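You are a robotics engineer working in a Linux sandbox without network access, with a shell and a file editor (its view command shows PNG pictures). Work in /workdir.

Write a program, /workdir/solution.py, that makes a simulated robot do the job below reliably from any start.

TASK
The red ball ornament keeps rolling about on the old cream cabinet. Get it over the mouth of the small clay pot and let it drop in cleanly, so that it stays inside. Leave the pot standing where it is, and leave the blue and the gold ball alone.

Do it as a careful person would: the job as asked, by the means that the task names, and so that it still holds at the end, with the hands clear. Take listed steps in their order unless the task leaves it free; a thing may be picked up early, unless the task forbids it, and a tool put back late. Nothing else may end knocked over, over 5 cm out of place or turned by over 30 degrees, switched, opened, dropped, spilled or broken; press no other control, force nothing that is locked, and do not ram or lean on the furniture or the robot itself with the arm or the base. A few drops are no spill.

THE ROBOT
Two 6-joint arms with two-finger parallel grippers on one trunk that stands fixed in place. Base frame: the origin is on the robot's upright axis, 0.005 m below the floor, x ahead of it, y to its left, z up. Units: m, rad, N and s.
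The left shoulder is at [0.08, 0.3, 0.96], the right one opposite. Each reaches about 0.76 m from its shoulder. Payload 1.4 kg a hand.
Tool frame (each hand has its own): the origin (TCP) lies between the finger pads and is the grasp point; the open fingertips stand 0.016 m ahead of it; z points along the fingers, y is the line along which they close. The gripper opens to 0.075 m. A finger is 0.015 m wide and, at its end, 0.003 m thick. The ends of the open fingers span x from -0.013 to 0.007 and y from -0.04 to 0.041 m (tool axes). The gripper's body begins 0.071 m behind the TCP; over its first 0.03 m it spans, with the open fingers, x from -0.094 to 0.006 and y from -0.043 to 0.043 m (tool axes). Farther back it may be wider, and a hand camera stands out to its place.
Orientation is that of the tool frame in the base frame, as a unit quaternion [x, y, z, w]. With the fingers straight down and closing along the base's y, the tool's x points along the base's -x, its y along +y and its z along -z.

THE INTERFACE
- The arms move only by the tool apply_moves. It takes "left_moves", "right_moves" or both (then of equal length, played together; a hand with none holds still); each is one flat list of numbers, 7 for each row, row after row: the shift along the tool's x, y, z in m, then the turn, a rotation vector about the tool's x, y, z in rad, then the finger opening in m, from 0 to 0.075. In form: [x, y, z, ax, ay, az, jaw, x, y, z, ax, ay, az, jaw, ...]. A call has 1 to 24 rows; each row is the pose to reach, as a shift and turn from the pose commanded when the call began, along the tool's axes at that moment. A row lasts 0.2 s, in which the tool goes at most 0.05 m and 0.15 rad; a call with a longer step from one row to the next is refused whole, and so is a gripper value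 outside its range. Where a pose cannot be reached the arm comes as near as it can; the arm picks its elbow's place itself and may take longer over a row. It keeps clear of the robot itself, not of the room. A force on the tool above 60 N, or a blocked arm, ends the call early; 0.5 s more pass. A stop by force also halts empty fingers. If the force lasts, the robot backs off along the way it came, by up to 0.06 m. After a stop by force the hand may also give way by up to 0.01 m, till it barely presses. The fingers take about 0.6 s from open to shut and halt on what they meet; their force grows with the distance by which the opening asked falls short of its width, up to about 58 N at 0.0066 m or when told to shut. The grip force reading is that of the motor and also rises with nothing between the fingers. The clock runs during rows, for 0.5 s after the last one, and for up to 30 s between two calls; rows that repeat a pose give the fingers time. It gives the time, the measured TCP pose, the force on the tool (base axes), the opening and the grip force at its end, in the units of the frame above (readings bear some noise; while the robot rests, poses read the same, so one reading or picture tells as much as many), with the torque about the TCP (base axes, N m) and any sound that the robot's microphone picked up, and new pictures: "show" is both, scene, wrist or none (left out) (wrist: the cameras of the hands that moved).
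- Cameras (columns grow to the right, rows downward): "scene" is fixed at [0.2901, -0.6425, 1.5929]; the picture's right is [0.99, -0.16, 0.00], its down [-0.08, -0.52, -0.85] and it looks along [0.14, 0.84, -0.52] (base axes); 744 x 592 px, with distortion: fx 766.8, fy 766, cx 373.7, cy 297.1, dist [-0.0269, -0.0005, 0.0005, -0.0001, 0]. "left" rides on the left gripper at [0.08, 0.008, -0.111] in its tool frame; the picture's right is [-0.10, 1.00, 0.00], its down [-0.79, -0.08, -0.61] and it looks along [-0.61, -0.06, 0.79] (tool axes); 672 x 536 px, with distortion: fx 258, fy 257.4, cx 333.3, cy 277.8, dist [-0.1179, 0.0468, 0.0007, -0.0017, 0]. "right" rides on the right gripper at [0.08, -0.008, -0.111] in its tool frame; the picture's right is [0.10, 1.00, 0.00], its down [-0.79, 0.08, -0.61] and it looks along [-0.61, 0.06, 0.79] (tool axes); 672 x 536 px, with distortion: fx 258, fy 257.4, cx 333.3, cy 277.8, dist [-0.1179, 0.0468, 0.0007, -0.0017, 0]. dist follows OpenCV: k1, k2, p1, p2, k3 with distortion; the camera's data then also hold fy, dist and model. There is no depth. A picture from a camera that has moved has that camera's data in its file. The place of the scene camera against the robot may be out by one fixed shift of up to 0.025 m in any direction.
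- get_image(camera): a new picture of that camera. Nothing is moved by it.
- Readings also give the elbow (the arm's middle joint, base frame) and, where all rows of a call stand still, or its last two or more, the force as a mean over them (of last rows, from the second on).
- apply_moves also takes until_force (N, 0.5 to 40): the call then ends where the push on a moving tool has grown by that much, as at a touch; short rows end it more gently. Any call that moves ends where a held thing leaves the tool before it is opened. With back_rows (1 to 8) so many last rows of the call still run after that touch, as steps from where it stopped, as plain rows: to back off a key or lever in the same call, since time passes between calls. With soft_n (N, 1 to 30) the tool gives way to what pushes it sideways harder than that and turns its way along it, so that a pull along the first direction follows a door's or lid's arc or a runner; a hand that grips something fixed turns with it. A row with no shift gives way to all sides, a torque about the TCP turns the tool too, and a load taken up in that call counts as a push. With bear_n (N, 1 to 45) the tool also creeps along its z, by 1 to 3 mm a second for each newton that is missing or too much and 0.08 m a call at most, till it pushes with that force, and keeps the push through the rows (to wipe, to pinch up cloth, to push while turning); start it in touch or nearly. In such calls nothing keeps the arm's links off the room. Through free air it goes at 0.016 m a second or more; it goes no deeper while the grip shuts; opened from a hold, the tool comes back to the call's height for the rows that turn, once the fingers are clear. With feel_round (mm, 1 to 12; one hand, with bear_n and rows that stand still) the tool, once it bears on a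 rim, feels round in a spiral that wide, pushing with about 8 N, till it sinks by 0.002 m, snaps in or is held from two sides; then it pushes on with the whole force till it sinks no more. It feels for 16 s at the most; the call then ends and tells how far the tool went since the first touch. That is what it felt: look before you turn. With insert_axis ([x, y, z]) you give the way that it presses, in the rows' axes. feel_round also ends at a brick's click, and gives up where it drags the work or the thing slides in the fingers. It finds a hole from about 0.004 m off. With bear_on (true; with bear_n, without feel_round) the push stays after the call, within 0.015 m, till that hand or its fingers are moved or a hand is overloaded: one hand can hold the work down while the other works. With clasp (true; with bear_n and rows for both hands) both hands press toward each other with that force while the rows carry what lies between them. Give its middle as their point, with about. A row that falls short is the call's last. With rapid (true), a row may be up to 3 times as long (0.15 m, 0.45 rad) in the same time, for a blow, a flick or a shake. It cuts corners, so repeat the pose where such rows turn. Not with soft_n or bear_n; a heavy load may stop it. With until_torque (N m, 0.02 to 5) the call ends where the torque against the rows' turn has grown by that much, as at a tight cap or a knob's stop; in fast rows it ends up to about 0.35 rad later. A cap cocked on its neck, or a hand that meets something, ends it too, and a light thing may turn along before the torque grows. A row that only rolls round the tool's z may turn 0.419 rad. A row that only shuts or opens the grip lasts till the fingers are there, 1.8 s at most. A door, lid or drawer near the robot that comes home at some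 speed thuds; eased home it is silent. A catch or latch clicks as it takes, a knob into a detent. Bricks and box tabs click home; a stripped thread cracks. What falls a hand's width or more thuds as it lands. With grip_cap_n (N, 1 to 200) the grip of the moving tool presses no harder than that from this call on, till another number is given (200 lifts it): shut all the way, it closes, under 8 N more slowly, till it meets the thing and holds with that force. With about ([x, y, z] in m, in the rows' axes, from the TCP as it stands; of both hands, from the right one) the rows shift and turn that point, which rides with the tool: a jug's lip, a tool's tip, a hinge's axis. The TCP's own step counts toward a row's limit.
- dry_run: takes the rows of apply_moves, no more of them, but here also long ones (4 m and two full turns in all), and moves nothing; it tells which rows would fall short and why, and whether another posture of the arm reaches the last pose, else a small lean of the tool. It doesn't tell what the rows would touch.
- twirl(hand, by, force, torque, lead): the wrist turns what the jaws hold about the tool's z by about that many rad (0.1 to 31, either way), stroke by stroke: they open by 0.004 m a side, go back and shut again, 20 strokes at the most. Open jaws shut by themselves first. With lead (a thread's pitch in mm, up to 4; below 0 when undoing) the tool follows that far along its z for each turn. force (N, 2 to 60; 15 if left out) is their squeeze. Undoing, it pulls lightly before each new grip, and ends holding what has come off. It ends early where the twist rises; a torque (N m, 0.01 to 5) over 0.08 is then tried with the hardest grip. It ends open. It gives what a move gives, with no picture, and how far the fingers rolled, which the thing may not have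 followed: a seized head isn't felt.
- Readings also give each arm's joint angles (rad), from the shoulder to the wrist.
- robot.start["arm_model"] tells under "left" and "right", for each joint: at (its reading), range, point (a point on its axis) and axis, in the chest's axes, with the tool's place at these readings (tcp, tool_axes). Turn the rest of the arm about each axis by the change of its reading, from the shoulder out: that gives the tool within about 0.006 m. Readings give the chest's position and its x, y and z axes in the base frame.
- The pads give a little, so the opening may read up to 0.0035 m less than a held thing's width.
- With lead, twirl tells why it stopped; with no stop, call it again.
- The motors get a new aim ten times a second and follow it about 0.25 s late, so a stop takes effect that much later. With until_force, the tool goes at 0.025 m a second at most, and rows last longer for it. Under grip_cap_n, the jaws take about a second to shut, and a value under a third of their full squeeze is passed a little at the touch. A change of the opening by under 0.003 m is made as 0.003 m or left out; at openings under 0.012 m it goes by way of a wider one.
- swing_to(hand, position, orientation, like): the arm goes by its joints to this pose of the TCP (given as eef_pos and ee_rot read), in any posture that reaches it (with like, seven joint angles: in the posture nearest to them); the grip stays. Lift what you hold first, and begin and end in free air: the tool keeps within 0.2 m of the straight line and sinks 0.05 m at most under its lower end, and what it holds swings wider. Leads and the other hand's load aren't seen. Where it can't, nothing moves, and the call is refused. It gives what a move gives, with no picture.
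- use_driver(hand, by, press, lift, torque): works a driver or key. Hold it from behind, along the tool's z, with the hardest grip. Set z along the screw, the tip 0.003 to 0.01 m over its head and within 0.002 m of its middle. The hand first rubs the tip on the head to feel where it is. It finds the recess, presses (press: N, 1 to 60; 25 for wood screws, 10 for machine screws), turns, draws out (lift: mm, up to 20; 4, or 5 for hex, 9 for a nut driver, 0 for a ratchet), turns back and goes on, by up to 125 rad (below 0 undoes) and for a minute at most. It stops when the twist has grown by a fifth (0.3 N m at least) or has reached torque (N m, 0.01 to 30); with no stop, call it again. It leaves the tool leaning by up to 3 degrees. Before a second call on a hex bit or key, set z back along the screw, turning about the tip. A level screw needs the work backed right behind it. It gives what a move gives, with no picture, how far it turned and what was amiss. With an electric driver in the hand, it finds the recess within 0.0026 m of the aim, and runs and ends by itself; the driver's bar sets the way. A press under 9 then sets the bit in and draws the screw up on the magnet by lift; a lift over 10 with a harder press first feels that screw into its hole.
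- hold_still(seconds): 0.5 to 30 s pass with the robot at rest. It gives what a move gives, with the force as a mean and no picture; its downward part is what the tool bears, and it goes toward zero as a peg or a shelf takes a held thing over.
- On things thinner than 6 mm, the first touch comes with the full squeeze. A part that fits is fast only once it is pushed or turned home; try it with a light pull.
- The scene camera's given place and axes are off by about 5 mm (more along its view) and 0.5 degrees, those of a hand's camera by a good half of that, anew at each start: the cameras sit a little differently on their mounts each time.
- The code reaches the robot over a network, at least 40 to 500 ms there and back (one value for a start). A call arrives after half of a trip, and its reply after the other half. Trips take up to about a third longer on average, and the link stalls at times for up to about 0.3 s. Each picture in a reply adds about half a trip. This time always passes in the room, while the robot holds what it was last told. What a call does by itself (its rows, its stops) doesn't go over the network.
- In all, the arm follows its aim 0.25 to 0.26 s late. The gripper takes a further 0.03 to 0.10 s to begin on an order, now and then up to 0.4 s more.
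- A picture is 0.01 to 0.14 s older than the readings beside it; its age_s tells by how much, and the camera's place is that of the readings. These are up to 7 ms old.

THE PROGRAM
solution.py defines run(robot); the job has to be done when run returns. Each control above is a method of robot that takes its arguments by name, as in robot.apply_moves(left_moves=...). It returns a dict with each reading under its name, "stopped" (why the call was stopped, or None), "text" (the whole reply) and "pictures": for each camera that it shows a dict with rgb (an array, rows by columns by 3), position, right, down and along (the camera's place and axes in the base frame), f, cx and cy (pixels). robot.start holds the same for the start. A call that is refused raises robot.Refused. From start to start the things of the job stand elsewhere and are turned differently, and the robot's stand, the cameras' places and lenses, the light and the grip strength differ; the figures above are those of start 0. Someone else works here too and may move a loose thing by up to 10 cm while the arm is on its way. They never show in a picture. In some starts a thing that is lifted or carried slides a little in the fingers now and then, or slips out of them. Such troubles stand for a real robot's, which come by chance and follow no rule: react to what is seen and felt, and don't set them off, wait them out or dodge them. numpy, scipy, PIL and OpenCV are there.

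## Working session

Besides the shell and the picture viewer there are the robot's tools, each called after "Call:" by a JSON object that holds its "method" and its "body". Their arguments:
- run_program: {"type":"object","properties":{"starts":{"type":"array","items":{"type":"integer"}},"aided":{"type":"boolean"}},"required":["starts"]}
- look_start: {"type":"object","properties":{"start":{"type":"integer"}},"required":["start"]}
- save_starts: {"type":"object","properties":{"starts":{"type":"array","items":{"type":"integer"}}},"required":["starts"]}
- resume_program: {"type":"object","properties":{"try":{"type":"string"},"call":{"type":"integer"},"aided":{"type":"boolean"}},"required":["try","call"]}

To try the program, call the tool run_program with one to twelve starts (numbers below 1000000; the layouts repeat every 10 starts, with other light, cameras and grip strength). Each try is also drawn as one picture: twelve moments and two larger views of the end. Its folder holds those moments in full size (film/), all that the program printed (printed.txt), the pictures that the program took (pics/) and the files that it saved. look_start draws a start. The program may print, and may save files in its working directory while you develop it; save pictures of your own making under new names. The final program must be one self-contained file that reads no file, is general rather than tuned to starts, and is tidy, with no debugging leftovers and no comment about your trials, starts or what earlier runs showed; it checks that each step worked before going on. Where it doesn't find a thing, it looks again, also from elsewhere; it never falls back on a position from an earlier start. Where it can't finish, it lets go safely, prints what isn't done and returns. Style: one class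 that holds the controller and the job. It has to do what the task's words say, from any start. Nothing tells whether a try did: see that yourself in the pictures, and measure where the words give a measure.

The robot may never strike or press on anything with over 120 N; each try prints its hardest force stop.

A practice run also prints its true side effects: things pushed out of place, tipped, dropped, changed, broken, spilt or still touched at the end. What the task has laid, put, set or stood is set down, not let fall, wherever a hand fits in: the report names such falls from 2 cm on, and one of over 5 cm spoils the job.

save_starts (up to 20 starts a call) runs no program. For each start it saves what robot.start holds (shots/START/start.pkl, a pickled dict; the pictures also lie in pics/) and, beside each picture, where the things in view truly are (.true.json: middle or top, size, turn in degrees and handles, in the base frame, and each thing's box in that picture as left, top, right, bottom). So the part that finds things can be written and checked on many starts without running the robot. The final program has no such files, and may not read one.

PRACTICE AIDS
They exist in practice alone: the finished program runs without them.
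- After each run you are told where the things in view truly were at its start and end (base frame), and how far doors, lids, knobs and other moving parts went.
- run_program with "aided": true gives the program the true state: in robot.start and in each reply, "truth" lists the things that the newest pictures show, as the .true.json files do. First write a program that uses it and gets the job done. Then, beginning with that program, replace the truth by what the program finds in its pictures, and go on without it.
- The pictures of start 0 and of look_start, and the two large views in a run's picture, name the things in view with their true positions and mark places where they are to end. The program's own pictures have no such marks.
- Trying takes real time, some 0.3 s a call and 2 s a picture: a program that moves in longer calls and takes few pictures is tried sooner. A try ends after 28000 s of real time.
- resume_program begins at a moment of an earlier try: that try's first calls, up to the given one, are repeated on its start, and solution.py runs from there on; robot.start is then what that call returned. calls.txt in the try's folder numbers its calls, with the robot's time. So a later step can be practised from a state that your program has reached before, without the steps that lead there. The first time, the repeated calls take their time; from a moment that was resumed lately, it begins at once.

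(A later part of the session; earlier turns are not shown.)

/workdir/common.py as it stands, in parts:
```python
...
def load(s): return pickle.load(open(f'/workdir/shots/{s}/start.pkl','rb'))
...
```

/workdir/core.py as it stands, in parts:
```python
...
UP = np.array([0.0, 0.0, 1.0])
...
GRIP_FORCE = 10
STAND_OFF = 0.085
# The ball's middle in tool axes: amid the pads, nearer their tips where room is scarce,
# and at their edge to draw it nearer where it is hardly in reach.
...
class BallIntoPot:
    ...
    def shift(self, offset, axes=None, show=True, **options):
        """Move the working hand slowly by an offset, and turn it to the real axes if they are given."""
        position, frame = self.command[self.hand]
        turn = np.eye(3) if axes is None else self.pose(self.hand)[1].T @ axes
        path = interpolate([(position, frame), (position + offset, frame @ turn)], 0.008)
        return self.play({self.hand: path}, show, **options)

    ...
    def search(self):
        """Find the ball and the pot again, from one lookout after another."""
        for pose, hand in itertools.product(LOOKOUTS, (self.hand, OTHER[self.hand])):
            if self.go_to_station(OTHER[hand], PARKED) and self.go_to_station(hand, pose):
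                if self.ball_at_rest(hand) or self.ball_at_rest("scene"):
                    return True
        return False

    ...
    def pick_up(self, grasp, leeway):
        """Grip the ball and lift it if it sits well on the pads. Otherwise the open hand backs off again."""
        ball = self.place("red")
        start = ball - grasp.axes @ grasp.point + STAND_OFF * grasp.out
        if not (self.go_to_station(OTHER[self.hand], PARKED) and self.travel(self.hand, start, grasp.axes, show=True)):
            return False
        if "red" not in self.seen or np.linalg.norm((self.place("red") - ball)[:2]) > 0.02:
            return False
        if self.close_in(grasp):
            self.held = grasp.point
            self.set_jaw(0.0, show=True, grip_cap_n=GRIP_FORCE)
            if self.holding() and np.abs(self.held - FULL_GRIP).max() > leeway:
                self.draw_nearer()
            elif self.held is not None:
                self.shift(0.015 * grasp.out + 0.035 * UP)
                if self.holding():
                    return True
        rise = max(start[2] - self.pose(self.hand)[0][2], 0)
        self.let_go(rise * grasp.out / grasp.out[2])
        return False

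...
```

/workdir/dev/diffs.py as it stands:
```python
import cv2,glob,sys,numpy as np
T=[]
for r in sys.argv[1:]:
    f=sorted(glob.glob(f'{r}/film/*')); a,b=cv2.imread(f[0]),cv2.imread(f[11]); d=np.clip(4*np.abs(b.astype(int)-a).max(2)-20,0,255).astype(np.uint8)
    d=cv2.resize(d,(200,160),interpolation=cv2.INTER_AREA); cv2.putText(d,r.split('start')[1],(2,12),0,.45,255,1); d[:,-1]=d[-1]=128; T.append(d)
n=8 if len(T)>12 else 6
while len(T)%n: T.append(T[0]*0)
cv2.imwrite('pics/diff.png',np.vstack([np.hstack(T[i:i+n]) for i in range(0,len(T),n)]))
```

Call:
{"method": "run_program", "body": {"starts": [122,412,422,432,442,452,462,472,411,413,415,416], "aided": true}}

```text
start 122: the program ran to its end; ended at 54 s after 27 calls; force stops 0; side effects: none; picture: runs/015_start122/film.png
truly, at the start (base frame, m): ball ornament middle [0.611, 0.13, 0.926], turned -45.0 degrees; clay pot middle [0.495, 0.127, 0.943], turned 10.0 degrees; ball ornament middle [0.535, 0.378, 0.926], turned 179.0 degrees; old cabinet left drawer middle [0.553, 0.21, 0.752], slid to 0.0 (shut 0.0, open 0.38); old cabinet right drawer middle [0.546, -0.169, 0.752], slid to 0.0 (shut 0.0, open 0.38); ball ornament middle [0.705, -0.217, 0.926], turned 179.0 degrees
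truly, at the end (base frame, m): ball ornament middle [0.497, 0.13, 0.931], turned -121.0 degrees; clay pot middle [0.494, 0.127, 0.943], turned 10.0 degrees; ball ornament middle [0.535, 0.378, 0.926], turned 179.0 degrees; old cabinet left drawer middle [0.553, 0.21, 0.752], slid to 0.0 (shut 0.0, open 0.38); old cabinet right drawer middle [0.546, -0.169, 0.752], slid to 0.0 (shut 0.0, open 0.38); ball ornament middle [0.705, -0.217, 0.926], turned 179.0 degrees
truly, parts that move: old cabinet left drawer slides from 0 (shut) to 380 (open) mm: 0 at the start, 0 to 0 on the way, 0 at the end; old cabinet right drawer slides from 0 (shut) to 380 (open) mm: 0 at the start, 0 to 0 on the way, 0 at the end
Done: the red ball lies in the clay pot.

start 412: the program ran to its end; ended at 54 s after 25 calls; force stops 0; side effects: none; picture: runs/015_start412/film.png
truly, at the start (base frame, m): ball ornament middle [0.611, 0.13, 0.926], turned -45.0 degrees; clay pot middle [0.495, 0.127, 0.943], turned 10.0 degrees; ball ornament middle [0.535, 0.378, 0.926], turned 179.0 degrees; old cabinet left drawer middle [0.553, 0.21, 0.752], slid to 0.0 (shut 0.0, open 0.38); old cabinet right drawer middle [0.546, -0.169, 0.752], slid to 0.0 (shut 0.0, open 0.38); ball ornament middle [0.705, -0.217, 0.926], turned 179.0 degrees
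truly, at the end (base frame, m): ball ornament middle [0.497, 0.13, 0.931], turned -30.0 degrees; clay pot middle [0.495, 0.128, 0.943], turned 10.0 degrees; ball ornament middle [0.535, 0.378, 0.926], turned 179.0 degrees; old cabinet right drawer middle [0.546, -0.169, 0.752], slid to 0.0 (shut 0.0, open 0.38); old cabinet left drawer middle [0.553, 0.21, 0.752], slid to 0.0 (shut 0.0, open 0.38); ball ornament middle [0.705, -0.217, 0.926], turned 179.0 degrees
truly, parts that move: old cabinet left drawer slides from 0 (shut) to 380 (open) mm: 0 at the start, 0 to 0 on the way, 0 at the end; old cabinet right drawer slides from 0 (shut) to 380 (open) mm: 0 at the start, 0 to 0 on the way, 0 at the end
Done: the red ball lies in the clay pot.

start 422: the program ran to its end; ended at 54 s after 23 calls; force stops 0; side effects: none; picture: runs/015_start422/film.png
truly, at the start (base frame, m): ball ornament middle [0.611, 0.13, 0.926], turned -45.0 degrees; clay pot middle [0.495, 0.127, 0.943], turned 10.0 degrees; ball ornament middle [0.535, 0.378, 0.926], turned 179.0 degrees; old cabinet left drawer middle [0.553, 0.21, 0.752], slid to 0.0 (shut 0.0, open 0.38); old cabinet right drawer middle [0.546, -0.169, 0.752], slid to 0.0 (shut 0.0, open 0.38); ball ornament middle [0.705, -0.217, 0.926], turned 179.0 degrees
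truly, at the end (base frame, m): ball ornament middle [0.494, 0.133, 0.931], turned -34.0 degrees; clay pot middle [0.495, 0.127, 0.943], turned 10.0 degrees; ball ornament middle [0.535, 0.378, 0.926], turned 179.0 degrees; old cabinet left drawer middle [0.553, 0.21, 0.752], slid to 0.0 (shut 0.0, open 0.38); old cabinet right drawer middle [0.546, -0.169, 0.752], slid to 0.0 (shut 0.0, open 0.38); ball ornament middle [0.705, -0.217, 0.926], turned 179.0 degrees
truly, parts that move: old cabinet left drawer slides from 0 (shut) to 380 (open) mm: 0 at the start, 0 to 0 on the way, 0 at the end; old cabinet right drawer slides from 0 (shut) to 380 (open) mm: 0 at the start, 0 to 0 on the way, 0 at the end
Done: the red ball lies in the clay pot.

start 432: the program ran to its end; ended at 48 s after 23 calls; force stops 0; side effects: none; picture: runs/015_start432/film.png
truly, at the start (base frame, m): ball ornament middle [0.611, 0.13, 0.926], turned -45.0 degrees; clay pot middle [0.495, 0.127, 0.943], turned 10.0 degrees; ball ornament middle [0.535, 0.378, 0.926], turned 179.0 degrees; old cabinet left drawer middle [0.553, 0.21, 0.752], slid to 0.0 (shut 0.0, open 0.38); old cabinet right drawer middle [0.546, -0.169, 0.752], slid to 0.0 (shut 0.0, open 0.38); ball ornament middle [0.705, -0.217, 0.926], turned 179.0 degrees
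truly, at the end (base frame, m): ball ornament middle [0.491, 0.126, 0.929], turned -59.0 degrees; clay pot middle [0.495, 0.127, 0.943], turned 10.0 degrees; ball ornament middle [0.535, 0.378, 0.926], turned 179.0 degrees; old cabinet right drawer middle [0.546, -0.169, 0.752], slid to 0.0 (shut 0.0, open 0.38); old cabinet left drawer middle [0.553, 0.21, 0.752], slid to 0.0 (shut 0.0, open 0.38); ball ornament middle [0.705, -0.217, 0.926], turned 179.0 degrees
truly, parts that move: old cabinet left drawer slides from 0 (shut) to 380 (open) mm: 0 at the start, 0 to 0 on the way, 0 at the end; old cabinet right drawer slides from 0 (shut) to 380 (open) mm: 0 at the start, 0 to 0 on the way, 0 at the end
Done: the red ball lies in the clay pot.

start 442: the program ran to its end; ended at 57 s after 24 calls; force stops 0; side effects: none; picture: runs/015_start442/film.png
truly, at the start (base frame, m): ball ornament middle [0.611, 0.13, 0.926], turned -45.0 degrees; clay pot middle [0.495, 0.127, 0.943], turned 10.0 degrees; ball ornament middle [0.535, 0.378, 0.926], turned 179.0 degrees; old cabinet left drawer middle [0.553, 0.21, 0.752], slid to 0.0 (shut 0.0, open 0.38); old cabinet right drawer middle [0.546, -0.169, 0.752], slid to 0.0 (shut 0.0, open 0.38); ball ornament middle [0.705, -0.217, 0.926], turned 179.0 degrees
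truly, at the end (base frame, m): ball ornament middle [0.494, 0.133, 0.931], turned -34.0 degrees; clay pot middle [0.495, 0.128, 0.943], turned 10.0 degrees; ball ornament middle [0.535, 0.378, 0.926], turned 179.0 degrees; old cabinet left drawer middle [0.553, 0.21, 0.752], slid to 0.0 (shut 0.0, open 0.38); old cabinet right drawer middle [0.546, -0.169, 0.752], slid to 0.0 (shut 0.0, open 0.38); ball ornament middle [0.705, -0.217, 0.926], turned 179.0 degrees
truly, parts that move: old cabinet left drawer slides from 0 (shut) to 380 (open) mm: 0 at the start, 0 to 0 on the way, 0 at the end; old cabinet right drawer slides from 0 (shut) to 380 (open) mm: 0 at the start, 0 to 0 on the way, 0 at the end
Done: the red ball lies in the clay pot.

start 452: the program ran to its end; ended at 49 s after 25 calls; force stops 0; side effects: none; picture: runs/015_start452/film.png
truly, at the start (base frame, m): ball ornament middle [0.611, 0.13, 0.926], turned -45.0 degrees; clay pot middle [0.495, 0.127, 0.943], turned 10.0 degrees; ball ornament middle [0.535, 0.378, 0.926], turned 179.0 degrees; old cabinet left drawer middle [0.553, 0.21, 0.752], slid to 0.0 (shut 0.0, open 0.38); old cabinet right drawer middle [0.546, -0.169, 0.752], slid to 0.0 (shut 0.0, open 0.38); ball ornament middle [0.705, -0.217, 0.926], turned 179.0 degrees
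truly, at the end (base frame, m): ball ornament middle [0.494, 0.131, 0.931], turned -30.0 degrees; clay pot middle [0.495, 0.127, 0.943], turned 10.0 degrees; ball ornament middle [0.535, 0.378, 0.926], turned 179.0 degrees; old cabinet left drawer middle [0.553, 0.21, 0.752], slid to 0.0 (shut 0.0, open 0.38); old cabinet right drawer middle [0.546, -0.169, 0.752], slid to 0.0 (shut 0.0, open 0.38); ball ornament middle [0.705, -0.217, 0.926], turned 179.0 degrees
truly, parts that move: old cabinet left drawer slides from 0 (shut) to 380 (open) mm: 0 at the start, 0 to 0 on the way, 0 at the end; old cabinet right drawer slides from 0 (shut) to 380 (open) mm: 0 at the start, 0 to 0 on the way, 0 at the end
Done: the red ball lies in the clay pot.

start 462: the program ran to its end; ended at 53 s after 23 calls; force stops 0; side effects: none; picture: runs/015_start462/film.png
truly, at the start (base frame, m): ball ornament middle [0.611, 0.13, 0.926], turned -45.0 degrees; clay pot middle [0.495, 0.127, 0.943], turned 10.0 degrees; ball ornament middle [0.535, 0.378, 0.926], turned 179.0 degrees; old cabinet left drawer middle [0.553, 0.21, 0.752], slid to -0.0 (shut 0.0, open 0.38); old cabinet right drawer middle [0.546, -0.169, 0.752], slid to 0.0 (shut 0.0, open 0.38); ball ornament middle [0.705, -0.217, 0.926], turned 179.0 degrees
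truly, at the end (base frame, m): ball ornament middle [0.493, 0.128, 0.931], turned -22.0 degrees; clay pot middle [0.495, 0.127, 0.943], turned 10.0 degrees; ball ornament middle [0.535, 0.378, 0.926], turned 179.0 degrees; old cabinet left drawer middle [0.553, 0.21, 0.752], slid to -0.0 (shut 0.0, open 0.38); old cabinet right drawer middle [0.546, -0.169, 0.752], slid to 0.0 (shut 0.0, open 0.38); ball ornament middle [0.705, -0.217, 0.926], turned 179.0 degrees
truly, parts that move: old cabinet left drawer slides from 0 (shut) to 380 (open) mm: -0 at the start, -0 to -0 on the way, -0 at the end; old cabinet right drawer slides from 0 (shut) to 380 (open) mm: 0 at the start, 0 to 0 on the way, 0 at the end
Done: the red ball lies in the clay pot.

start 472: the program ran to its end; ended at 57 s after 25 calls; force stops 0; side effects: none; picture: runs/015_start472/film.png
truly, at the start (base frame, m): ball ornament middle [0.611, 0.13, 0.926], turned -45.0 degrees; clay pot middle [0.495, 0.127, 0.943], turned 10.0 degrees; ball ornament middle [0.535, 0.378, 0.926], turned 179.0 degrees; old cabinet left drawer middle [0.553, 0.21, 0.752], slid to 0.0 (shut 0.0, open 0.38); old cabinet right drawer middle [0.546, -0.169, 0.752], slid to 0.0 (shut 0.0, open 0.38); ball ornament middle [0.705, -0.217, 0.926], turned 179.0 degrees
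truly, at the end (base frame, m): ball ornament middle [0.492, 0.128, 0.93], turned 40.0 degrees; clay pot middle [0.494, 0.128, 0.943], turned 9.0 degrees; ball ornament middle [0.535, 0.378, 0.926], turned 179.0 degrees; old cabinet left drawer middle [0.553, 0.21, 0.752], slid to 0.0 (shut 0.0, open 0.38); old cabinet right drawer middle [0.546, -0.169, 0.752], slid to 0.0 (shut 0.0, open 0.38); ball ornament middle [0.705, -0.217, 0.926], turned 179.0 degrees
truly, parts that move: old cabinet left drawer slides from 0 (shut) to 380 (open) mm: 0 at the start, 0 to 0 on the way, 0 at the end; old cabinet right drawer slides from 0 (shut) to 380 (open) mm: 0 at the start, 0 to 0 on the way, 0 at the end
Done: the red ball lies in the clay pot.

start 411: the program ran to its end; ended at 53 s after 21 calls; force stops 0; side effects: none; picture: runs/015_start411/film.png
truly, at the start (base frame, m): ball ornament middle [0.653, -0.117, 0.931], turned 30.0 degrees; clay pot middle [0.568, -0.289, 0.947], turned 134.0 degrees; old cabinet right drawer middle [0.561, -0.171, 0.756], slid to 0.0 (shut 0.0, open 0.38); old cabinet left drawer middle [0.578, 0.208, 0.756], slid to 0.0 (shut 0.0, open 0.38); ball ornament middle [0.549, 0.007, 0.931], turned 177.0 degrees; ball ornament middle [0.719, -0.224, 0.931], turned 177.0 degrees
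truly, at the end (base frame, m): ball ornament middle [0.565, -0.287, 0.934], turned 63.0 degrees; clay pot middle [0.568, -0.289, 0.947], turned 134.0 degrees; old cabinet right drawer middle [0.561, -0.171, 0.756], slid to 0.0 (shut 0.0, open 0.38); old cabinet left drawer middle [0.578, 0.208, 0.756], slid to 0.0 (shut 0.0, open 0.38); ball ornament middle [0.549, 0.007, 0.931], turned 177.0 degrees
truly, parts that move: old cabinet right drawer slides from 0 (shut) to 380 (open) mm: 0 at the start, 0 to 0 on the way, 0 at the end; old cabinet left drawer slides from 0 (shut) to 380 (open) mm: 0 at the start, 0 to 0 on the way, 0 at the end
Done: the red ball lies in the clay pot.

start 413: the program ran to its end; ended at 49 s after 22 calls; force stops 0; side effects: none; picture: runs/015_start413/film.png
truly, at the start (base frame, m): ball ornament middle [0.649, -0.072, 0.936], turned 34.0 degrees; clay pot middle [0.623, -0.303, 0.951], turned -91.0 degrees; old cabinet left drawer middle [0.552, 0.234, 0.763], slid to 0.0 (shut 0.0, open 0.38); old cabinet right drawer middle [0.572, -0.145, 0.763], slid to 0.0 (shut 0.0, open 0.38); ball ornament middle [0.543, 0.027, 0.936], turned -177.0 degrees; ball ornament middle [0.734, -0.182, 0.936], turned -177.0 degrees
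truly, at the end (base frame, m): ball ornament middle [0.623, -0.304, 0.939], turned 35.0 degrees; clay pot middle [0.623, -0.303, 0.951], turned -91.0 degrees; old cabinet left drawer middle [0.552, 0.234, 0.763], slid to 0.0 (shut 0.0, open 0.38); ball ornament middle [0.543, 0.027, 0.936], turned -177.0 degrees; old cabinet right drawer middle [0.572, -0.145, 0.763], slid to 0.0 (shut 0.0, open 0.38)
truly, parts that move: old cabinet left drawer slides from 0 (shut) to 380 (open) mm: 0 at the start, 0 to 0 on the way, 0 at the end; old cabinet right drawer slides from 0 (shut) to 380 (open) mm: 0 at the start, 0 to 0 on the way, 0 at the end
Done: the red ball lies in the clay pot.

start 415: the program ran to its end; ended at 48 s after 21 calls; force stops 0; side effects: none; picture: runs/015_start415/film.png
truly, at the start (base frame, m): ball ornament middle [0.503, 0.183, 0.932], turned -175.0 degrees; clay pot middle [0.684, -0.004, 0.948], turned 138.0 degrees; ball ornament middle [0.517, 0.272, 0.932], turned -173.0 degrees; old cabinet left drawer middle [0.601, 0.307, 0.759], slid to 0.0 (shut 0.0, open 0.38); old cabinet right drawer middle [0.644, -0.07, 0.759], slid to 0.0 (shut 0.0, open 0.38)
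truly, at the end (base frame, m): ball ornament middle [0.683, -0.004, 0.931], turned -68.0 degrees; clay pot middle [0.683, -0.003, 0.948], turned 138.0 degrees; ball ornament middle [0.517, 0.272, 0.932], turned -173.0 degrees; old cabinet left drawer middle [0.601, 0.307, 0.759], slid to 0.0 (shut 0.0, open 0.38)
truly, parts that move: old cabinet left drawer slides from 0 (shut) to 380 (open) mm: 0 at the start, 0 to 0 on the way, 0 at the end; old cabinet right drawer slides from 0 (shut) to 380 (open) mm: 0 at the start, 0 to 0 on the way, 0 at the end
Done: the red ball lies in the clay pot.

start 416: the program ran to its end; ended at 55 s after 22 calls; force stops 0; side effects: none; picture: runs/015_start416/film.png
truly, at the start (base frame, m): ball ornament middle [0.643, 0.045, 0.94], turned -69.0 degrees; clay pot middle [0.543, -0.152, 0.957], turned -58.0 degrees; old cabinet left drawer middle [0.6, 0.279, 0.766], slid to 0.0 (shut 0.0, open 0.38); ball ornament middle [0.596, 0.145, 0.94], turned -173.0 degrees; old cabinet right drawer middle [0.646, -0.098, 0.766], slid to 0.0 (shut 0.0, open 0.38)
truly, at the end (base frame, m): ball ornament middle [0.545, -0.15, 0.945], turned 50.0 degrees; clay pot middle [0.543, -0.152, 0.957], turned -58.0 degrees; ball ornament middle [0.596, 0.145, 0.94], turned -173.0 degrees; old cabinet left drawer middle [0.6, 0.279, 0.766], slid to 0.0 (shut 0.0, open 0.38)
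truly, parts that move: old cabinet left drawer slides from 0 (shut) to 380 (open) mm: 0 at the start, 0 to 0 on the way, 0 at the end; old cabinet right drawer slides from 0 (shut) to 380 (open) mm: 0 at the start, 0 to 0 on the way, 0 at the end
Done: the red ball lies in the clay pot.
```

```bash
cd /workdir && python dev/events.py runs/015_* ; python dev/diffs.py runs/015_*
```

```text
015_start122 #5 red[8, 83, -1] #23 rel[6, -1, 21] | held [-6, 0, 1] [-5, 0, 1] 
015_start411 #17 rel[5, -1, 25] | held [-4, 0, 3] [-2, 0, 0] 
015_start412 #16 STOP None #21 rel[3, -1, 25] | held [-5, 0, 4] [-4, 0, 3] 
015_start413 #18 rel[0, -1, 27] | held [-6, 0, -1] [-7, 0, 0] 
015_start415 #16 rel[3, 0, 24] #16 pot[-1, 1, 0] | held [-2, 0, 3] [-1, 0, 2] 
015_start416 #17 rel[5, -5, 25] #17 thud | held [-1, 0, 4] [0, 0, 2] 
015_start422 #19 rel[3, 0, 23] #19 thud | held [-7, 0, 5] [-4, 0, 6] 
015_start432 #19 rel[3, -1, 23] | held [2, 0, 7] [4, 0, 4] 
015_start442 #20 rel[1, -3, 25] | held [0, 0, 2] [0, 0, 1] 
015_start452 #21 rel[3, -2, 25] | held [-6, 0, 3] [0, 0, 8] 
015_start462 #19 rel[4, 0, 23] | held [-3, 0, 6] [-1, 0, 8] 
015_start472 #5 red[18, 63, 0] #21 rel[4, -2, 25] #21 pot[-1, 1, 0] | held [-4, 0, 0] [-4, 0, 0] 
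```

View /workdir/pics/diff.png

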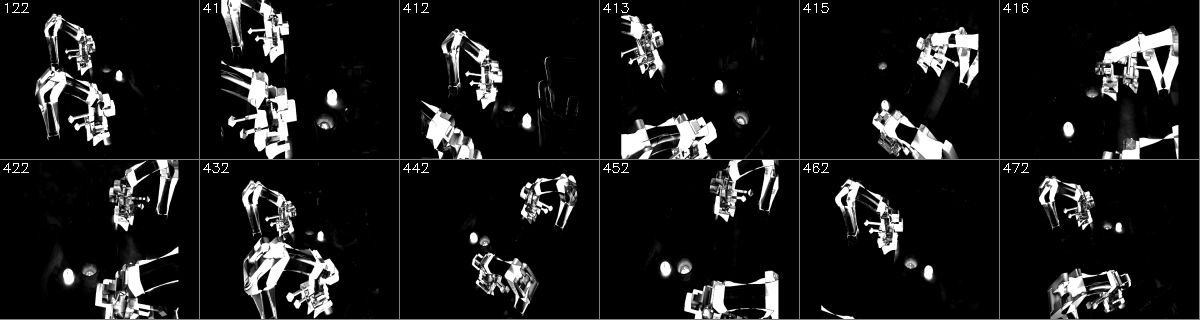

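```bash
cd /workdir && time OMP_NUM_THREADS=1 python dev/t_mock.py 60 200 2>&1 | tail -15
```

```text
Counter({('far', True): 20, ('slip', True): 20, ('pot', True): 20, ('stop', True): 20, ('blind', True): 20, ('refuse', True): 20, ('gone', True): 20})
real	3m41.935s
user	7m10.591s
sys	0m6.761s
```

```bash
cd /workdir && cut -c1-300 runs/015_start412/trace.txt | grep -v "plan_" | sed -n 4,28p; python - <<'E'
import sys; sys.path[:0]=['/workdir','/workdir/dev']
import pickle,numpy as np
from scipy.spatial.transform import Rotation as R
log=pickle.load(open('runs/015_start412/log.pkl','rb'))
for i in range(5,19):
    n,kw,rep=log[i]
    if 'left_eef_pos' in rep: print(i,n,rep['left_eef_pos'],rep['left_wrist_force'],rep.get('left_joint angles'), np.round(rep['pictures']['left']['position'],3) if rep.get('pictures') else '')
print(log[16][2]['text'][:600])
E
python - <<'E'
import cv2,glob,numpy as np
f=sorted(glob.glob('/workdir/runs/015_start412/film/*')); print(f)
a=cv2.imread(f[0]); T=[]
for g in f[1:12]+f[11:12]:
    b=cv2.imread(g); d=np.clip(4*np.abs(b.astype(int)-a).max(2)-20,0,255).astype(np.uint8); T.append(cv2.resize(d,(320,255),interpolation=cv2.INTER_AREA))
cv2.imwrite('/workdir/pics/d412.png',np.vstack([np.hstack(T[i:i+4]) for i in range(0,12,4)]))
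E
```

```text
  3.9 #3 choose_grasp() -> (2.325, True, [-0.001, 0.0, 0.008], <head -45 tilt 38 side -15>, [-0.3548, 0.4138, 0.8384]) [1.0s]
  9.5 #4 travel(right, [0.27, -0.3, 0.9297], <head 0 tilt 0 side 0>) -> True [0.2s]
     13.0 #5 see(left, {..}) -> None pot[0.495, 0.126] gold[0.701, -0.219] red[0.607, 0.13] top 0.8915 size 0.981 0.983 gerr [ 32.7 -33.6 -75. ] [0.2s]
 13.0 #5 travel(left, [0.5745, 0.1668, 0.9932], <head -45 tilt 38 side -15>) -> True [0.4s]
     14.9 #6 see(left, {..}) -> None pot[0.494, 0.125] red[0.606, 0.127] top 0.8926 size 0.975 0.979 gerr [ 18.1 -28.6 -49.9] [0.1s]
     16.6 #7 see(left, {..}) -> None pot[0.493, 0.125] red[0.606, 0.126] top 0.8927 size 0.974 0.979 gerr [  9.1 -23.1 -40.3] [0.2s]
     18.0 #8 see(left, {..}) -> None pot[0.494, 0.125] red[0.606, 0.127] top 0.8929 size 0.974 0.978 gerr [ 18.1 -14.8 -25.5] [0.2s]
     19.9 #9 see(left, {..}) -> None red[0.6, 0.12] top 0.8931 size 0.974 0.977 gerr [ -2.  -11.7 -27.1] [0.2s]
     21.6 #10 see(left, {..}) -> None pot[0.494, 0.125] red[0.606, 0.127] top 0.8927 size 0.977 0.978 gerr [ 4.7  0.2 -5.4] [0.2s]
     23.1 #11 see(left, {..}) -> None red[0.606, 0.126] top 0.8926 size 0.977 0.979 gerr [  3.6  -0.  -14.5] [0.2s]
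     24.5 #12 see(left, {..}) -> None red[0.606, 0.127] top 0.8926 size 0.977 0.978 gerr [  2.4   0.3 -10.9] [0.2s]
     26.0 #13 see(left, {..}) -> None red[0.606, 0.127] top 0.8926 size 0.977 0.978 gerr [  0.5  -1.1 -10.2] [0.2s]
     27.5 #14 see(left, {..}) -> None pot[0.494, 0.125] red[0.606, 0.128] top 0.8926 size 0.977 0.979 gerr [-0.2 -2.  -4.8] [0.2s]
 27.5 #14 close_in((2.325, True, [-0.001, 0.0, 0.008], <head -45 tilt 38 side -15>, [-0.3548, 0.4138, 0.8384])) -> True [1.6s]
     30.8 #15 see(left, {..}) -> None red[0.606, 0.128] top 0.8926 size 0.977 0.979 held [-5.3  0.1  4.7] derr [-113.    -3.6   86.4] gap 0.0491 [0.2s]
    !! apply_moves None ["left hand out of reach, approached as far as the arm can: row 7 (row 7: the arm can't take that pose from this posture; short by 0.006 m and 0.0 rad)"]
     33.2 #16 see(left, {..}) -> None gold[0.7, -0.22] red[0.607, 0.13] top 0.8921 size 0.977 0.980 held [-4.1  0.6  3.2] derr [-111.4  -17.4   38.5] gap 0.0491 [0.2s]
 33.2 #16 pick_up((2.325, True, [-0.001, 0.0, 0.008], <head -45 tilt 38 side -15>, [-0.3548, 0.4138, 0.8384]), 0.009) -> True [2.7s]
     37.5 #17 see(left, {..}) -> None pot[0.495, 0.125] gold[0.698, -0.22] red[0.607, 0.129] top 0.8926 size 0.976 0.979 held [-3.9  0.4  3.1] derr [  1.3   7.  -26.6] gap 0.0491 [0.2s]
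 37.5 #17 travel(left, [0.4897, 0.1272, 1.0408], <head -22 tilt 32 side 0>) -> True [0.5s]
     39.3 #18 see(left, {..}) -> None pot[0.495, 0.125] gold[0.697, -0.22] red[0.607, 0.128] top 0.8925 size 0.976 0.980 held [-3.9  0.5  3.2] derr [  1.4   4.  -20.8] gap 0.0491 [0.2s]
     41.0 #19 see(left, {..}) -> None pot[0.495, 0.125] gold[0.697, -0.219] red[0.607, 0.128] top 0.8926 size 0.976 0.980 held [-3.9  0.4  3.2] derr [-0.  -1.4 -7.9] gap 0.0491 [0.2s]
     42.5 #20 see(left, {..}) -> None pot[0.495, 0.124] gold[0.696, -0.219] red[0.607, 0.128] top 0.8926 size 0.976 0.980 held [-4.1  0.2  3.5] derr [-0.7 -0.7 -4.7] gap 0.0491 [0.2s]
 42.5 #20 carry_to_pot(<head -22 tilt 32 side 0>) -> True [1.1s]
 47.6 #23 deliver() -> True [1.2s]
5 apply_moves [0.5739, 0.1681, 0.9949] [-0.3, -1.0, 0.7] [0.148, 0.792, 0.0, 0.731, 1.093, 1.211, -0.089] [0.466 0.238 1.041]
6 apply_moves [0.5846, 0.1612, 0.9724] [-7.7, 0.6, -2.4] [0.154, 0.883, 0.0, 0.654, 1.101, 1.203, -0.082] [0.478 0.232 1.021]
7 apply_moves [0.5924, 0.1537, 0.9632] [1.9, 0.6, 1.9] [0.164, 0.911, 0.0, 0.649, 1.061, 1.206, -0.052] [0.484 0.223 1.01 ]
8 apply_moves [0.5852, 0.1474, 0.9483] [-0.7, -0.1, -1.6] [0.18, 0.906, 0.0, 0.705, 1.042, 1.213, -0.049] [0.48  0.218 1.   ]
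9 apply_moves [0.5995, 0.1374, 0.9517] [-8.9, 1.4, -1.2] [0.194, 1.014, 0.0, 0.499, 1.114, 1.22, -0.038] [0.492 0.208 1.   ]
10 apply_moves [0.5966, 0.1321, 0.9272] [12.1, -1.2, 1.9] [0.206, 0.967, 0.0, 0.682, 0.988, 1.227, -0.03] [0.49  0.202 0.978]
11 apply_moves [0.5982, 0.1319, 0.9369] [-5.8, 1.1, -1.7] [0.206, 0.969, 0.0, 0.642, 1.011, 1.229, -0.03] [0.491 0.202 0.986]
12 apply_moves [0.5992, 0.1321, 0.9339] [-5.8, 0.6, -0.5] [0.206, 0.981, 0.0, 0.634, 1.014, 1.229, -0.03] [0.492 0.202 0.983]
13 apply_moves [0.6008, 0.1338, 0.9331] [-4.4, 0.9, -0.3] [0.201, 0.983, 0.0, 0.634, 1.007, 1.229, -0.03] [0.494 0.204 0.982]
14 apply_moves [0.6024, 0.1358, 0.9276] [2.7, -0.7, 0.7] [0.197, 0.983, 0.0, 0.653, 0.99, 1.229, -0.033] [0.495 0.205 0.977]
15 apply_moves [0.6012, 0.1354, 0.9236] [-7.3, 0.5, -0.7] [0.199, 0.986, 0.0, 0.66, 0.986, 1.229, -0.035] [0.495 0.205 0.974]
16 apply_moves [0.5999, 0.146, 0.9726] [-2.3, 0.1, 0.7] [0.18, 1.08, 0.0, 0.278, 1.253, 1.227, -0.042] [0.491 0.215 1.02 ]
17 apply_moves [0.4872, 0.1262, 1.0367] [4.6, -1.4, 1.7] [0.375, 0.525, 0.0, 0.955, 1.189, 1.541, 0.01] [0.378 0.18  1.099]
18 apply_moves [0.4878, 0.1308, 1.0308] [4.7, -2.6, 3.6] [0.365, 0.51, 0.0, 1.002, 1.157, 1.539, 0.005] [0.378 0.184 1.093]
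time: 33.2
left_eef_pos: [0.5999, 0.146, 0.9726]
left_ee_rot: [0.15, 0.94, -0.183, 0.246]
left_wrist_force: [-2.3, 0.1, 0.7]
left_torque: [-0.01, -0.09, 0.0]
left_finger_gap: 0.0491
left_gripper_force: 6.4
left_joint angles: [0.18, 1.08, 0.0, 0.278, 1.253, 1.227, -0.042]
left_elbow: [0.3089, 0.2548, 1.084]
left hand out of reach, approached as far as the arm can: row 7 (row 7: the arm can't take that pose from this posture; short by 0.006 m and 0.0 rad)
right_eef_pos: [0.2745, -0.3021, 0.9317]
right_ee_rot: [0.03, 0.999, 0.001, -0.011]
right_wrist_force: [1.0, 0.7, 1.8]
right_torque: [0.05, 0.
['/workdir/runs/015_start412/film/00_0s.png', '/workdir/runs/015_start412/film/01_9s.png', '/workdir/runs/015_start412/film/02_15s.png', '/workdir/runs/015_start412/film/03_15s.png', '/workdir/runs/015_start412/film/04_20s.png', '/workdir/runs/015_start412/film/05_26s.png', '/workdir/runs/015_start412/film/06_33s.png', '/workdir/runs/015_start412/film/07_39s.png', '/workdir/runs/015_start412/film/08_45s.png', '/workdir/runs/015_start412/film/09_45s.png', '/workdir/runs/015_start412/film/10_50s.png', '/workdir/runs/015_start412/film/11_54s.png']
```

View /workdir/pics/d412.png

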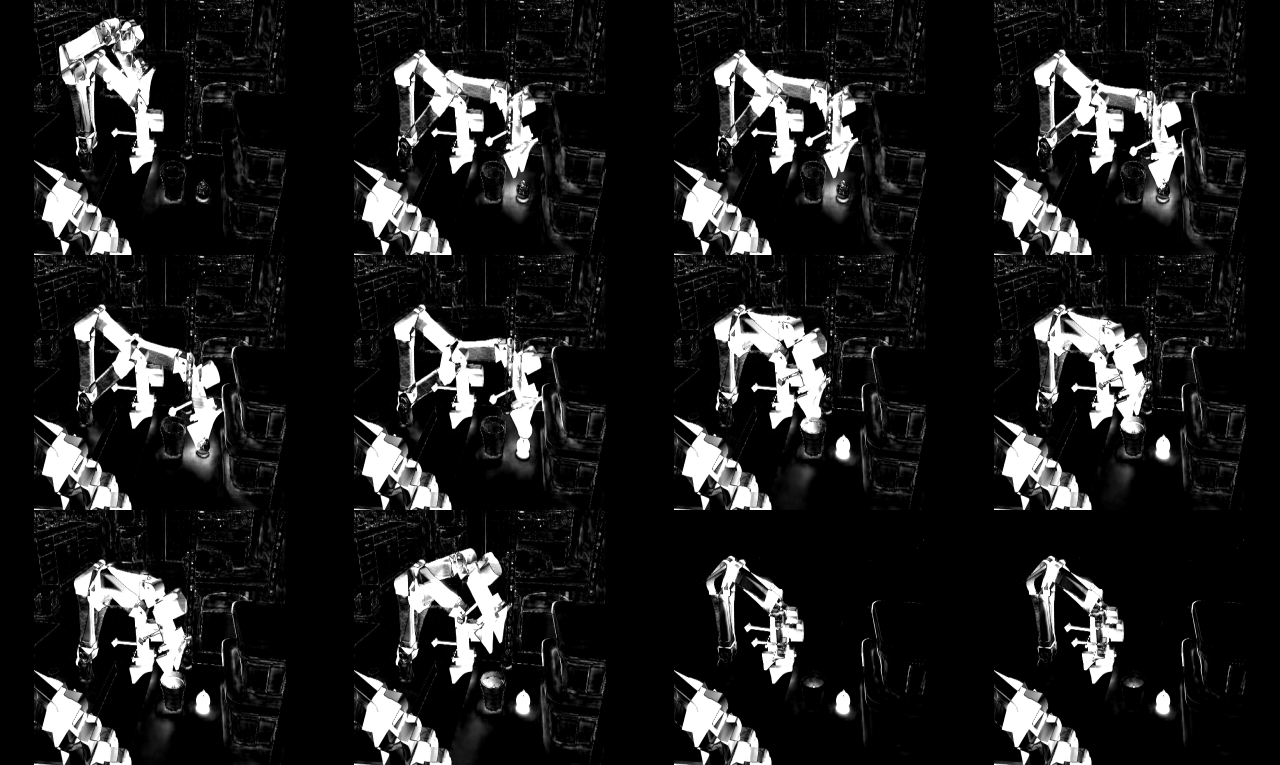

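```bash
cd /workdir && python - <<'E'
s=open('core.py').read()
old="                self.shift(0.015 * grasp.out + 0.035 * UP)\n"
assert s.count(old)==1
s=s.replace(old,"                self.shift(0.025 * grasp.out + SAG * UP)\n")
old="STAND_OFF = 0.085\n"
s=s.replace(old,old+"SAG = 0.015  # by which a rising hand trails its command\n")
open('core.py','w').write(s)
E
cp core.py solution.py
python - <<'E'
import ast,re
src=open('/workdir/solution.py').read(); t=ast.parse(src)
names=[n.name for n in ast.walk(t) if isinstance(n,ast.FunctionDef)]+[x.id for n in t.body if isinstance(n,ast.Assign) for tg in n.targets for x in ast.walk(tg) if isinstance(x,ast.Name)]
print('unused:',[n for n in names if len(re.findall(r'\b'+n+r'\b',src))<2])
print('classes',[n.name for n in t.body if isinstance(n,ast.ClassDef)],'long',sum(len(l)>120 for l in src.split('\n')))
print([l.strip() for l in src.split('\n') if re.search(r'open\(|truth|pickle|print\(|imwrite|trial|layout',l)])
E
```

```text
unused: ['__init__']
classes ['BallIntoPot'] long 0
['print(f"Not done: {trouble}." if trouble else "Done: the red ball lies in the clay pot.")']
```

Call:
{"method": "run_program", "body": {"starts": [1000,1001,1002,1003,1004,1005,1006,1007,1008,1009]}}

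```text
start 1000: the program ran to its end; ended at 48 s after 22 calls; force stops 0; side effects: none; picture: runs/016_start1000/film.png
truly, at the start (base frame, m): ball ornament middle [0.455, 0.252, 0.935], turned 93.0 degrees; clay pot middle [0.577, 0.04, 0.952], turned -117.0 degrees; ball ornament middle [0.549, 0.376, 0.935], turned 179.0 degrees; old cabinet left drawer middle [0.567, 0.232, 0.761], slid to 0.0 (shut 0.0, open 0.38); old cabinet right drawer middle [0.56, -0.147, 0.761], slid to 0.0 (shut 0.0, open 0.38); ball ornament middle [0.718, -0.195, 0.935], turned 179.0 degrees
truly, at the end (base frame, m): ball ornament middle [0.576, 0.042, 0.937], turned 126.0 degrees; clay pot middle [0.577, 0.04, 0.952], turned -117.0 degrees; ball ornament middle [0.549, 0.376, 0.935], turned 179.0 degrees; old cabinet left drawer middle [0.567, 0.232, 0.761], slid to 0.0 (shut 0.0, open 0.38); old cabinet right drawer middle [0.56, -0.147, 0.761], slid to 0.0 (shut 0.0, open 0.38)
truly, parts that move: old cabinet left drawer slides from 0 (shut) to 380 (open) mm: 0 at the start, 0 to 0 on the way, 0 at the end; old cabinet right drawer slides from 0 (shut) to 380 (open) mm: 0 at the start, 0 to 0 on the way, 0 at the end
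Done: the red ball lies in the clay pot.

start 1001: the program ran to its end; ended at 53 s after 24 calls; force stops 0; side effects: none; picture: runs/016_start1001/film.png
truly, at the start (base frame, m): ball ornament middle [0.653, -0.117, 0.931], turned 30.0 degrees; clay pot middle [0.568, -0.289, 0.947], turned 134.0 degrees; old cabinet right drawer middle [0.561, -0.171, 0.756], slid to 0.0 (shut 0.0, open 0.38); old cabinet left drawer middle [0.578, 0.208, 0.756], slid to 0.0 (shut 0.0, open 0.38); ball ornament middle [0.549, 0.007, 0.931], turned 177.0 degrees; ball ornament middle [0.719, -0.224, 0.931], turned 177.0 degrees
truly, at the end (base frame, m): ball ornament middle [0.569, -0.295, 0.934], turned 145.0 degrees; clay pot middle [0.568, -0.289, 0.947], turned 134.0 degrees; old cabinet right drawer middle [0.561, -0.171, 0.756], slid to 0.0 (shut 0.0, open 0.38); old cabinet left drawer middle [0.578, 0.208, 0.756], slid to 0.0 (shut 0.0, open 0.38); ball ornament middle [0.549, 0.007, 0.931], turned 177.0 degrees
truly, parts that move: old cabinet right drawer slides from 0 (shut) to 380 (open) mm: 0 at the start, 0 to 0 on the way, 0 at the end; old cabinet left drawer slides from 0 (shut) to 380 (open) mm: 0 at the start, 0 to 0 on the way, 0 at the end
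Done: the red ball lies in the clay pot.

start 1002: the program ran to its end; ended at 45 s after 21 calls; force stops 0; side effects: none; picture: runs/016_start1002/film.png
truly, at the start (base frame, m): ball ornament middle [0.611, 0.13, 0.926], turned -45.0 degrees; clay pot middle [0.495, 0.127, 0.943], turned 10.0 degrees; ball ornament middle [0.535, 0.378, 0.926], turned 179.0 degrees; old cabinet left drawer middle [0.553, 0.21, 0.752], slid to 0.0 (shut 0.0, open 0.38); old cabinet right drawer middle [0.546, -0.169, 0.752], slid to 0.0 (shut 0.0, open 0.38); ball ornament middle [0.705, -0.217, 0.926], turned 179.0 degrees
truly, at the end (base frame, m): ball ornament middle [0.498, 0.128, 0.931], turned -31.0 degrees; clay pot middle [0.495, 0.127, 0.943], turned 10.0 degrees; ball ornament middle [0.535, 0.378, 0.926], turned 179.0 degrees; old cabinet right drawer middle [0.546, -0.169, 0.752], slid to 0.0 (shut 0.0, open 0.38); old cabinet left drawer middle [0.553, 0.21, 0.752], slid to 0.0 (shut 0.0, open 0.38); ball ornament middle [0.705, -0.217, 0.926], turned 179.0 degrees
truly, parts that move: old cabinet left drawer slides from 0 (shut) to 380 (open) mm: 0 at the start, 0 to 0 on the way, 0 at the end; old cabinet right drawer slides from 0 (shut) to 380 (open) mm: 0 at the start, 0 to 0 on the way, 0 at the end
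Done: the red ball lies in the clay pot.

start 1003: the program ran to its end; ended at 55 s after 22 calls; force stops 0; side effects: none; picture: runs/016_start1003/film.png
truly, at the start (base frame, m): ball ornament middle [0.649, -0.072, 0.936], turned 34.0 degrees; clay pot middle [0.623, -0.303, 0.951], turned -91.0 degrees; old cabinet left drawer middle [0.552, 0.234, 0.763], slid to 0.0 (shut 0.0, open 0.38); old cabinet right drawer middle [0.572, -0.145, 0.763], slid to 0.0 (shut 0.0, open 0.38); ball ornament middle [0.543, 0.027, 0.936], turned -177.0 degrees; ball ornament middle [0.734, -0.182, 0.936], turned -177.0 degrees
truly, at the end (base frame, m): ball ornament middle [0.626, -0.304, 0.941], turned 19.0 degrees; clay pot middle [0.623, -0.303, 0.951], turned -91.0 degrees; old cabinet left drawer middle [0.552, 0.234, 0.763], slid to 0.0 (shut 0.0, open 0.38); ball ornament middle [0.543, 0.027, 0.936], turned -177.0 degrees; old cabinet right drawer middle [0.572, -0.145, 0.763], slid to 0.0 (shut 0.0, open 0.38)
truly, parts that move: old cabinet left drawer slides from 0 (shut) to 380 (open) mm: 0 at the start, 0 to 0 on the way, 0 at the end; old cabinet right drawer slides from 0 (shut) to 380 (open) mm: 0 at the start, 0 to 0 on the way, 0 at the end
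Done: the red ball lies in the clay pot.

start 1004: the program ran to its end; ended at 46 s after 21 calls; force stops 0; side effects: none; picture: runs/016_start1004/film.png
truly, at the start (base frame, m): ball ornament middle [0.521, -0.157, 0.923], turned -24.0 degrees; clay pot middle [0.632, -0.221, 0.939], turned -80.0 degrees; old cabinet left drawer middle [0.627, 0.187, 0.749], slid to 0.0 (shut 0.0, open 0.38); old cabinet right drawer middle [0.608, -0.192, 0.749], slid to 0.0 (shut 0.0, open 0.38); ball ornament middle [0.596, -0.033, 0.923], turned 177.0 degrees
truly, at the end (base frame, m): ball ornament middle [0.631, -0.223, 0.926], turned -70.0 degrees; clay pot middle [0.632, -0.221, 0.939], turned -80.0 degrees; old cabinet right drawer middle [0.608, -0.192, 0.749], slid to 0.0 (shut 0.0, open 0.38); old cabinet left drawer middle [0.627, 0.187, 0.749], slid to 0.0 (shut 0.0, open 0.38); ball ornament middle [0.596, -0.033, 0.923], turned 177.0 degrees
truly, parts that move: old cabinet left drawer slides from 0 (shut) to 380 (open) mm: 0 at the start, 0 to 0 on the way, 0 at the end; old cabinet right drawer slides from 0 (shut) to 380 (open) mm: 0 at the start, 0 to 0 on the way, 0 at the end
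Done: the red ball lies in the clay pot.

start 1005: the program ran to its end; ended at 59 s after 27 calls; force stops 0; side effects: none; picture: runs/016_start1005/film.png
truly, at the start (base frame, m): ball ornament middle [0.503, 0.183, 0.932], turned -175.0 degrees; clay pot middle [0.684, -0.004, 0.948], turned 138.0 degrees; ball ornament middle [0.517, 0.272, 0.932], turned -173.0 degrees; old cabinet left drawer middle [0.601, 0.307, 0.759], slid to 0.0 (shut 0.0, open 0.38); old cabinet right drawer middle [0.644, -0.07, 0.759], slid to 0.0 (shut 0.0, open 0.38)
truly, at the end (base frame, m): ball ornament middle [0.687, -0.004, 0.937], turned 81.0 degrees; clay pot middle [0.684, -0.003, 0.948], turned 138.0 degrees; ball ornament middle [0.517, 0.272, 0.932], turned -173.0 degrees; old cabinet left drawer middle [0.601, 0.307, 0.759], slid to 0.0 (shut 0.0, open 0.38)
truly, parts that move: old cabinet left drawer slides from 0 (shut) to 380 (open) mm: 0 at the start, 0 to 0 on the way, 0 at the end; old cabinet right drawer slides from 0 (shut) to 380 (open) mm: 0 at the start, 0 to 0 on the way, 0 at the end
Done: the red ball lies in the clay pot.

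start 1006: the program ran to its end; ended at 123 s after 75 calls; force stops 0; side effects: none; picture: runs/016_start1006/film.png
truly, at the start (base frame, m): ball ornament middle [0.643, 0.045, 0.94], turned -69.0 degrees; clay pot middle [0.543, -0.152, 0.957], turned -58.0 degrees; old cabinet left drawer middle [0.6, 0.279, 0.766], slid to 0.0 (shut 0.0, open 0.38); ball ornament middle [0.596, 0.145, 0.94], turned -173.0 degrees; old cabinet right drawer middle [0.646, -0.098, 0.766], slid to 0.0 (shut 0.0, open 0.38)
truly, at the end (base frame, m): ball ornament middle [0.663, 0.145, 0.933], turned 41.0 degrees; clay pot middle [0.543, -0.152, 0.957], turned -58.0 degrees; ball ornament middle [0.596, 0.145, 0.94], turned -173.0 degrees; old cabinet left drawer middle [0.6, 0.279, 0.766], slid to 0.0 (shut 0.0, open 0.38)
truly, parts that move: old cabinet left drawer slides from 0 (shut) to 380 (open) mm: 0 at the start, 0 to 0 on the way, 0 at the end; old cabinet right drawer slides from 0 (shut) to 380 (open) mm: 0 at the start, 0 to 0 on the way, 0 at the end
Not done: the red ball got away at every attempt.

start 1007: the program ran to its end; ended at 53 s after 21 calls; force stops 0; side effects: none; picture: runs/016_start1007/film.png
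truly, at the start (base frame, m): ball ornament middle [0.516, 0.046, 0.921], turned 136.0 degrees; clay pot middle [0.498, -0.096, 0.936], turned -26.0 degrees; old cabinet right drawer middle [0.538, -0.149, 0.747], slid to 0.0 (shut 0.0, open 0.38); old cabinet left drawer middle [0.58, 0.228, 0.747], slid to 0.0 (shut 0.0, open 0.38); ball ornament middle [0.618, 0.199, 0.921], turned 174.0 degrees; ball ornament middle [0.691, -0.212, 0.921], turned 174.0 degrees
truly, at the end (base frame, m): ball ornament middle [0.499, -0.098, 0.925], turned 111.0 degrees; clay pot middle [0.498, -0.096, 0.936], turned -26.0 degrees; ball ornament middle [0.618, 0.199, 0.921], turned 174.0 degrees; old cabinet right drawer middle [0.538, -0.149, 0.747], slid to 0.0 (shut 0.0, open 0.38); old cabinet left drawer middle [0.58, 0.228, 0.747], slid to 0.0 (shut 0.0, open 0.38); ball ornament middle [0.691, -0.212, 0.921], turned 174.0 degrees
truly, parts that move: old cabinet right drawer slides from 0 (shut) to 380 (open) mm: 0 at the start, 0 to 0 on the way, 0 at the end; old cabinet left drawer slides from 0 (shut) to 380 (open) mm: 0 at the start, 0 to 0 on the way, 0 at the end
Done: the red ball lies in the clay pot.

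start 1008: the program ran to its end; ended at 46 s after 22 calls; force stops 0; side effects: none; picture: runs/016_start1008/film.png
truly, at the start (base frame, m): ball ornament middle [0.585, -0.051, 0.927], turned -60.0 degrees; clay pot middle [0.512, -0.257, 0.943], turned -130.0 degrees; old cabinet left drawer middle [0.65, 0.21, 0.753], slid to 0.0 (shut 0.0, open 0.38); ball ornament middle [0.62, 0.099, 0.927], turned 175.0 degrees; old cabinet right drawer middle [0.617, -0.168, 0.753], slid to 0.0 (shut 0.0, open 0.38)
truly, at the end (base frame, m): ball ornament middle [0.512, -0.255, 0.928], turned -168.0 degrees; clay pot middle [0.512, -0.257, 0.943], turned -130.0 degrees; ball ornament middle [0.62, 0.099, 0.927], turned 175.0 degrees; old cabinet right drawer middle [0.617, -0.168, 0.753], slid to 0.0 (shut 0.0, open 0.38); old cabinet left drawer middle [0.65, 0.21, 0.753], slid to 0.0 (shut 0.0, open 0.38)
truly, parts that move: old cabinet left drawer slides from 0 (shut) to 380 (open) mm: 0 at the start, 0 to 0 on the way, 0 at the end; old cabinet right drawer slides from 0 (shut) to 380 (open) mm: 0 at the start, 0 to 0 on the way, 0 at the end
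Done: the red ball lies in the clay pot.

start 1009: the program ran to its end; ended at 51 s after 27 calls; force stops 0; side effects: none; picture: runs/016_start1009/film.png
truly, at the start (base frame, m): ball ornament middle [0.423, -0.06, 0.932], turned 73.0 degrees; clay pot middle [0.437, -0.207, 0.947], turned -90.0 degrees; ball ornament middle [0.552, 0.158, 0.932], turned 177.0 degrees; old cabinet left drawer middle [0.578, 0.242, 0.759], slid to 0.0 (shut 0.0, open 0.38); old cabinet right drawer middle [0.555, -0.137, 0.759], slid to 0.0 (shut 0.0, open 0.38); ball ornament middle [0.712, -0.192, 0.932], turned 177.0 degrees
truly, at the end (base frame, m): ball ornament middle [0.436, -0.207, 0.935], turned 53.0 degrees; clay pot middle [0.436, -0.207, 0.947], turned -90.0 degrees; ball ornament middle [0.552, 0.158, 0.932], turned 177.0 degrees; old cabinet left drawer middle [0.578, 0.242, 0.759], slid to 0.0 (shut 0.0, open 0.38); old cabinet right drawer middle [0.555, -0.137, 0.759], slid to 0.0 (shut 0.0, open 0.38)
truly, parts that move: old cabinet left drawer slides from 0 (shut) to 380 (open) mm: 0 at the start, 0 to 0 on the way, 0 at the end; old cabinet right drawer slides from 0 (shut) to 380 (open) mm: 0 at the start, 0 to 0 on the way, 0 at the end
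Done: the red ball lies in the clay pot.
```

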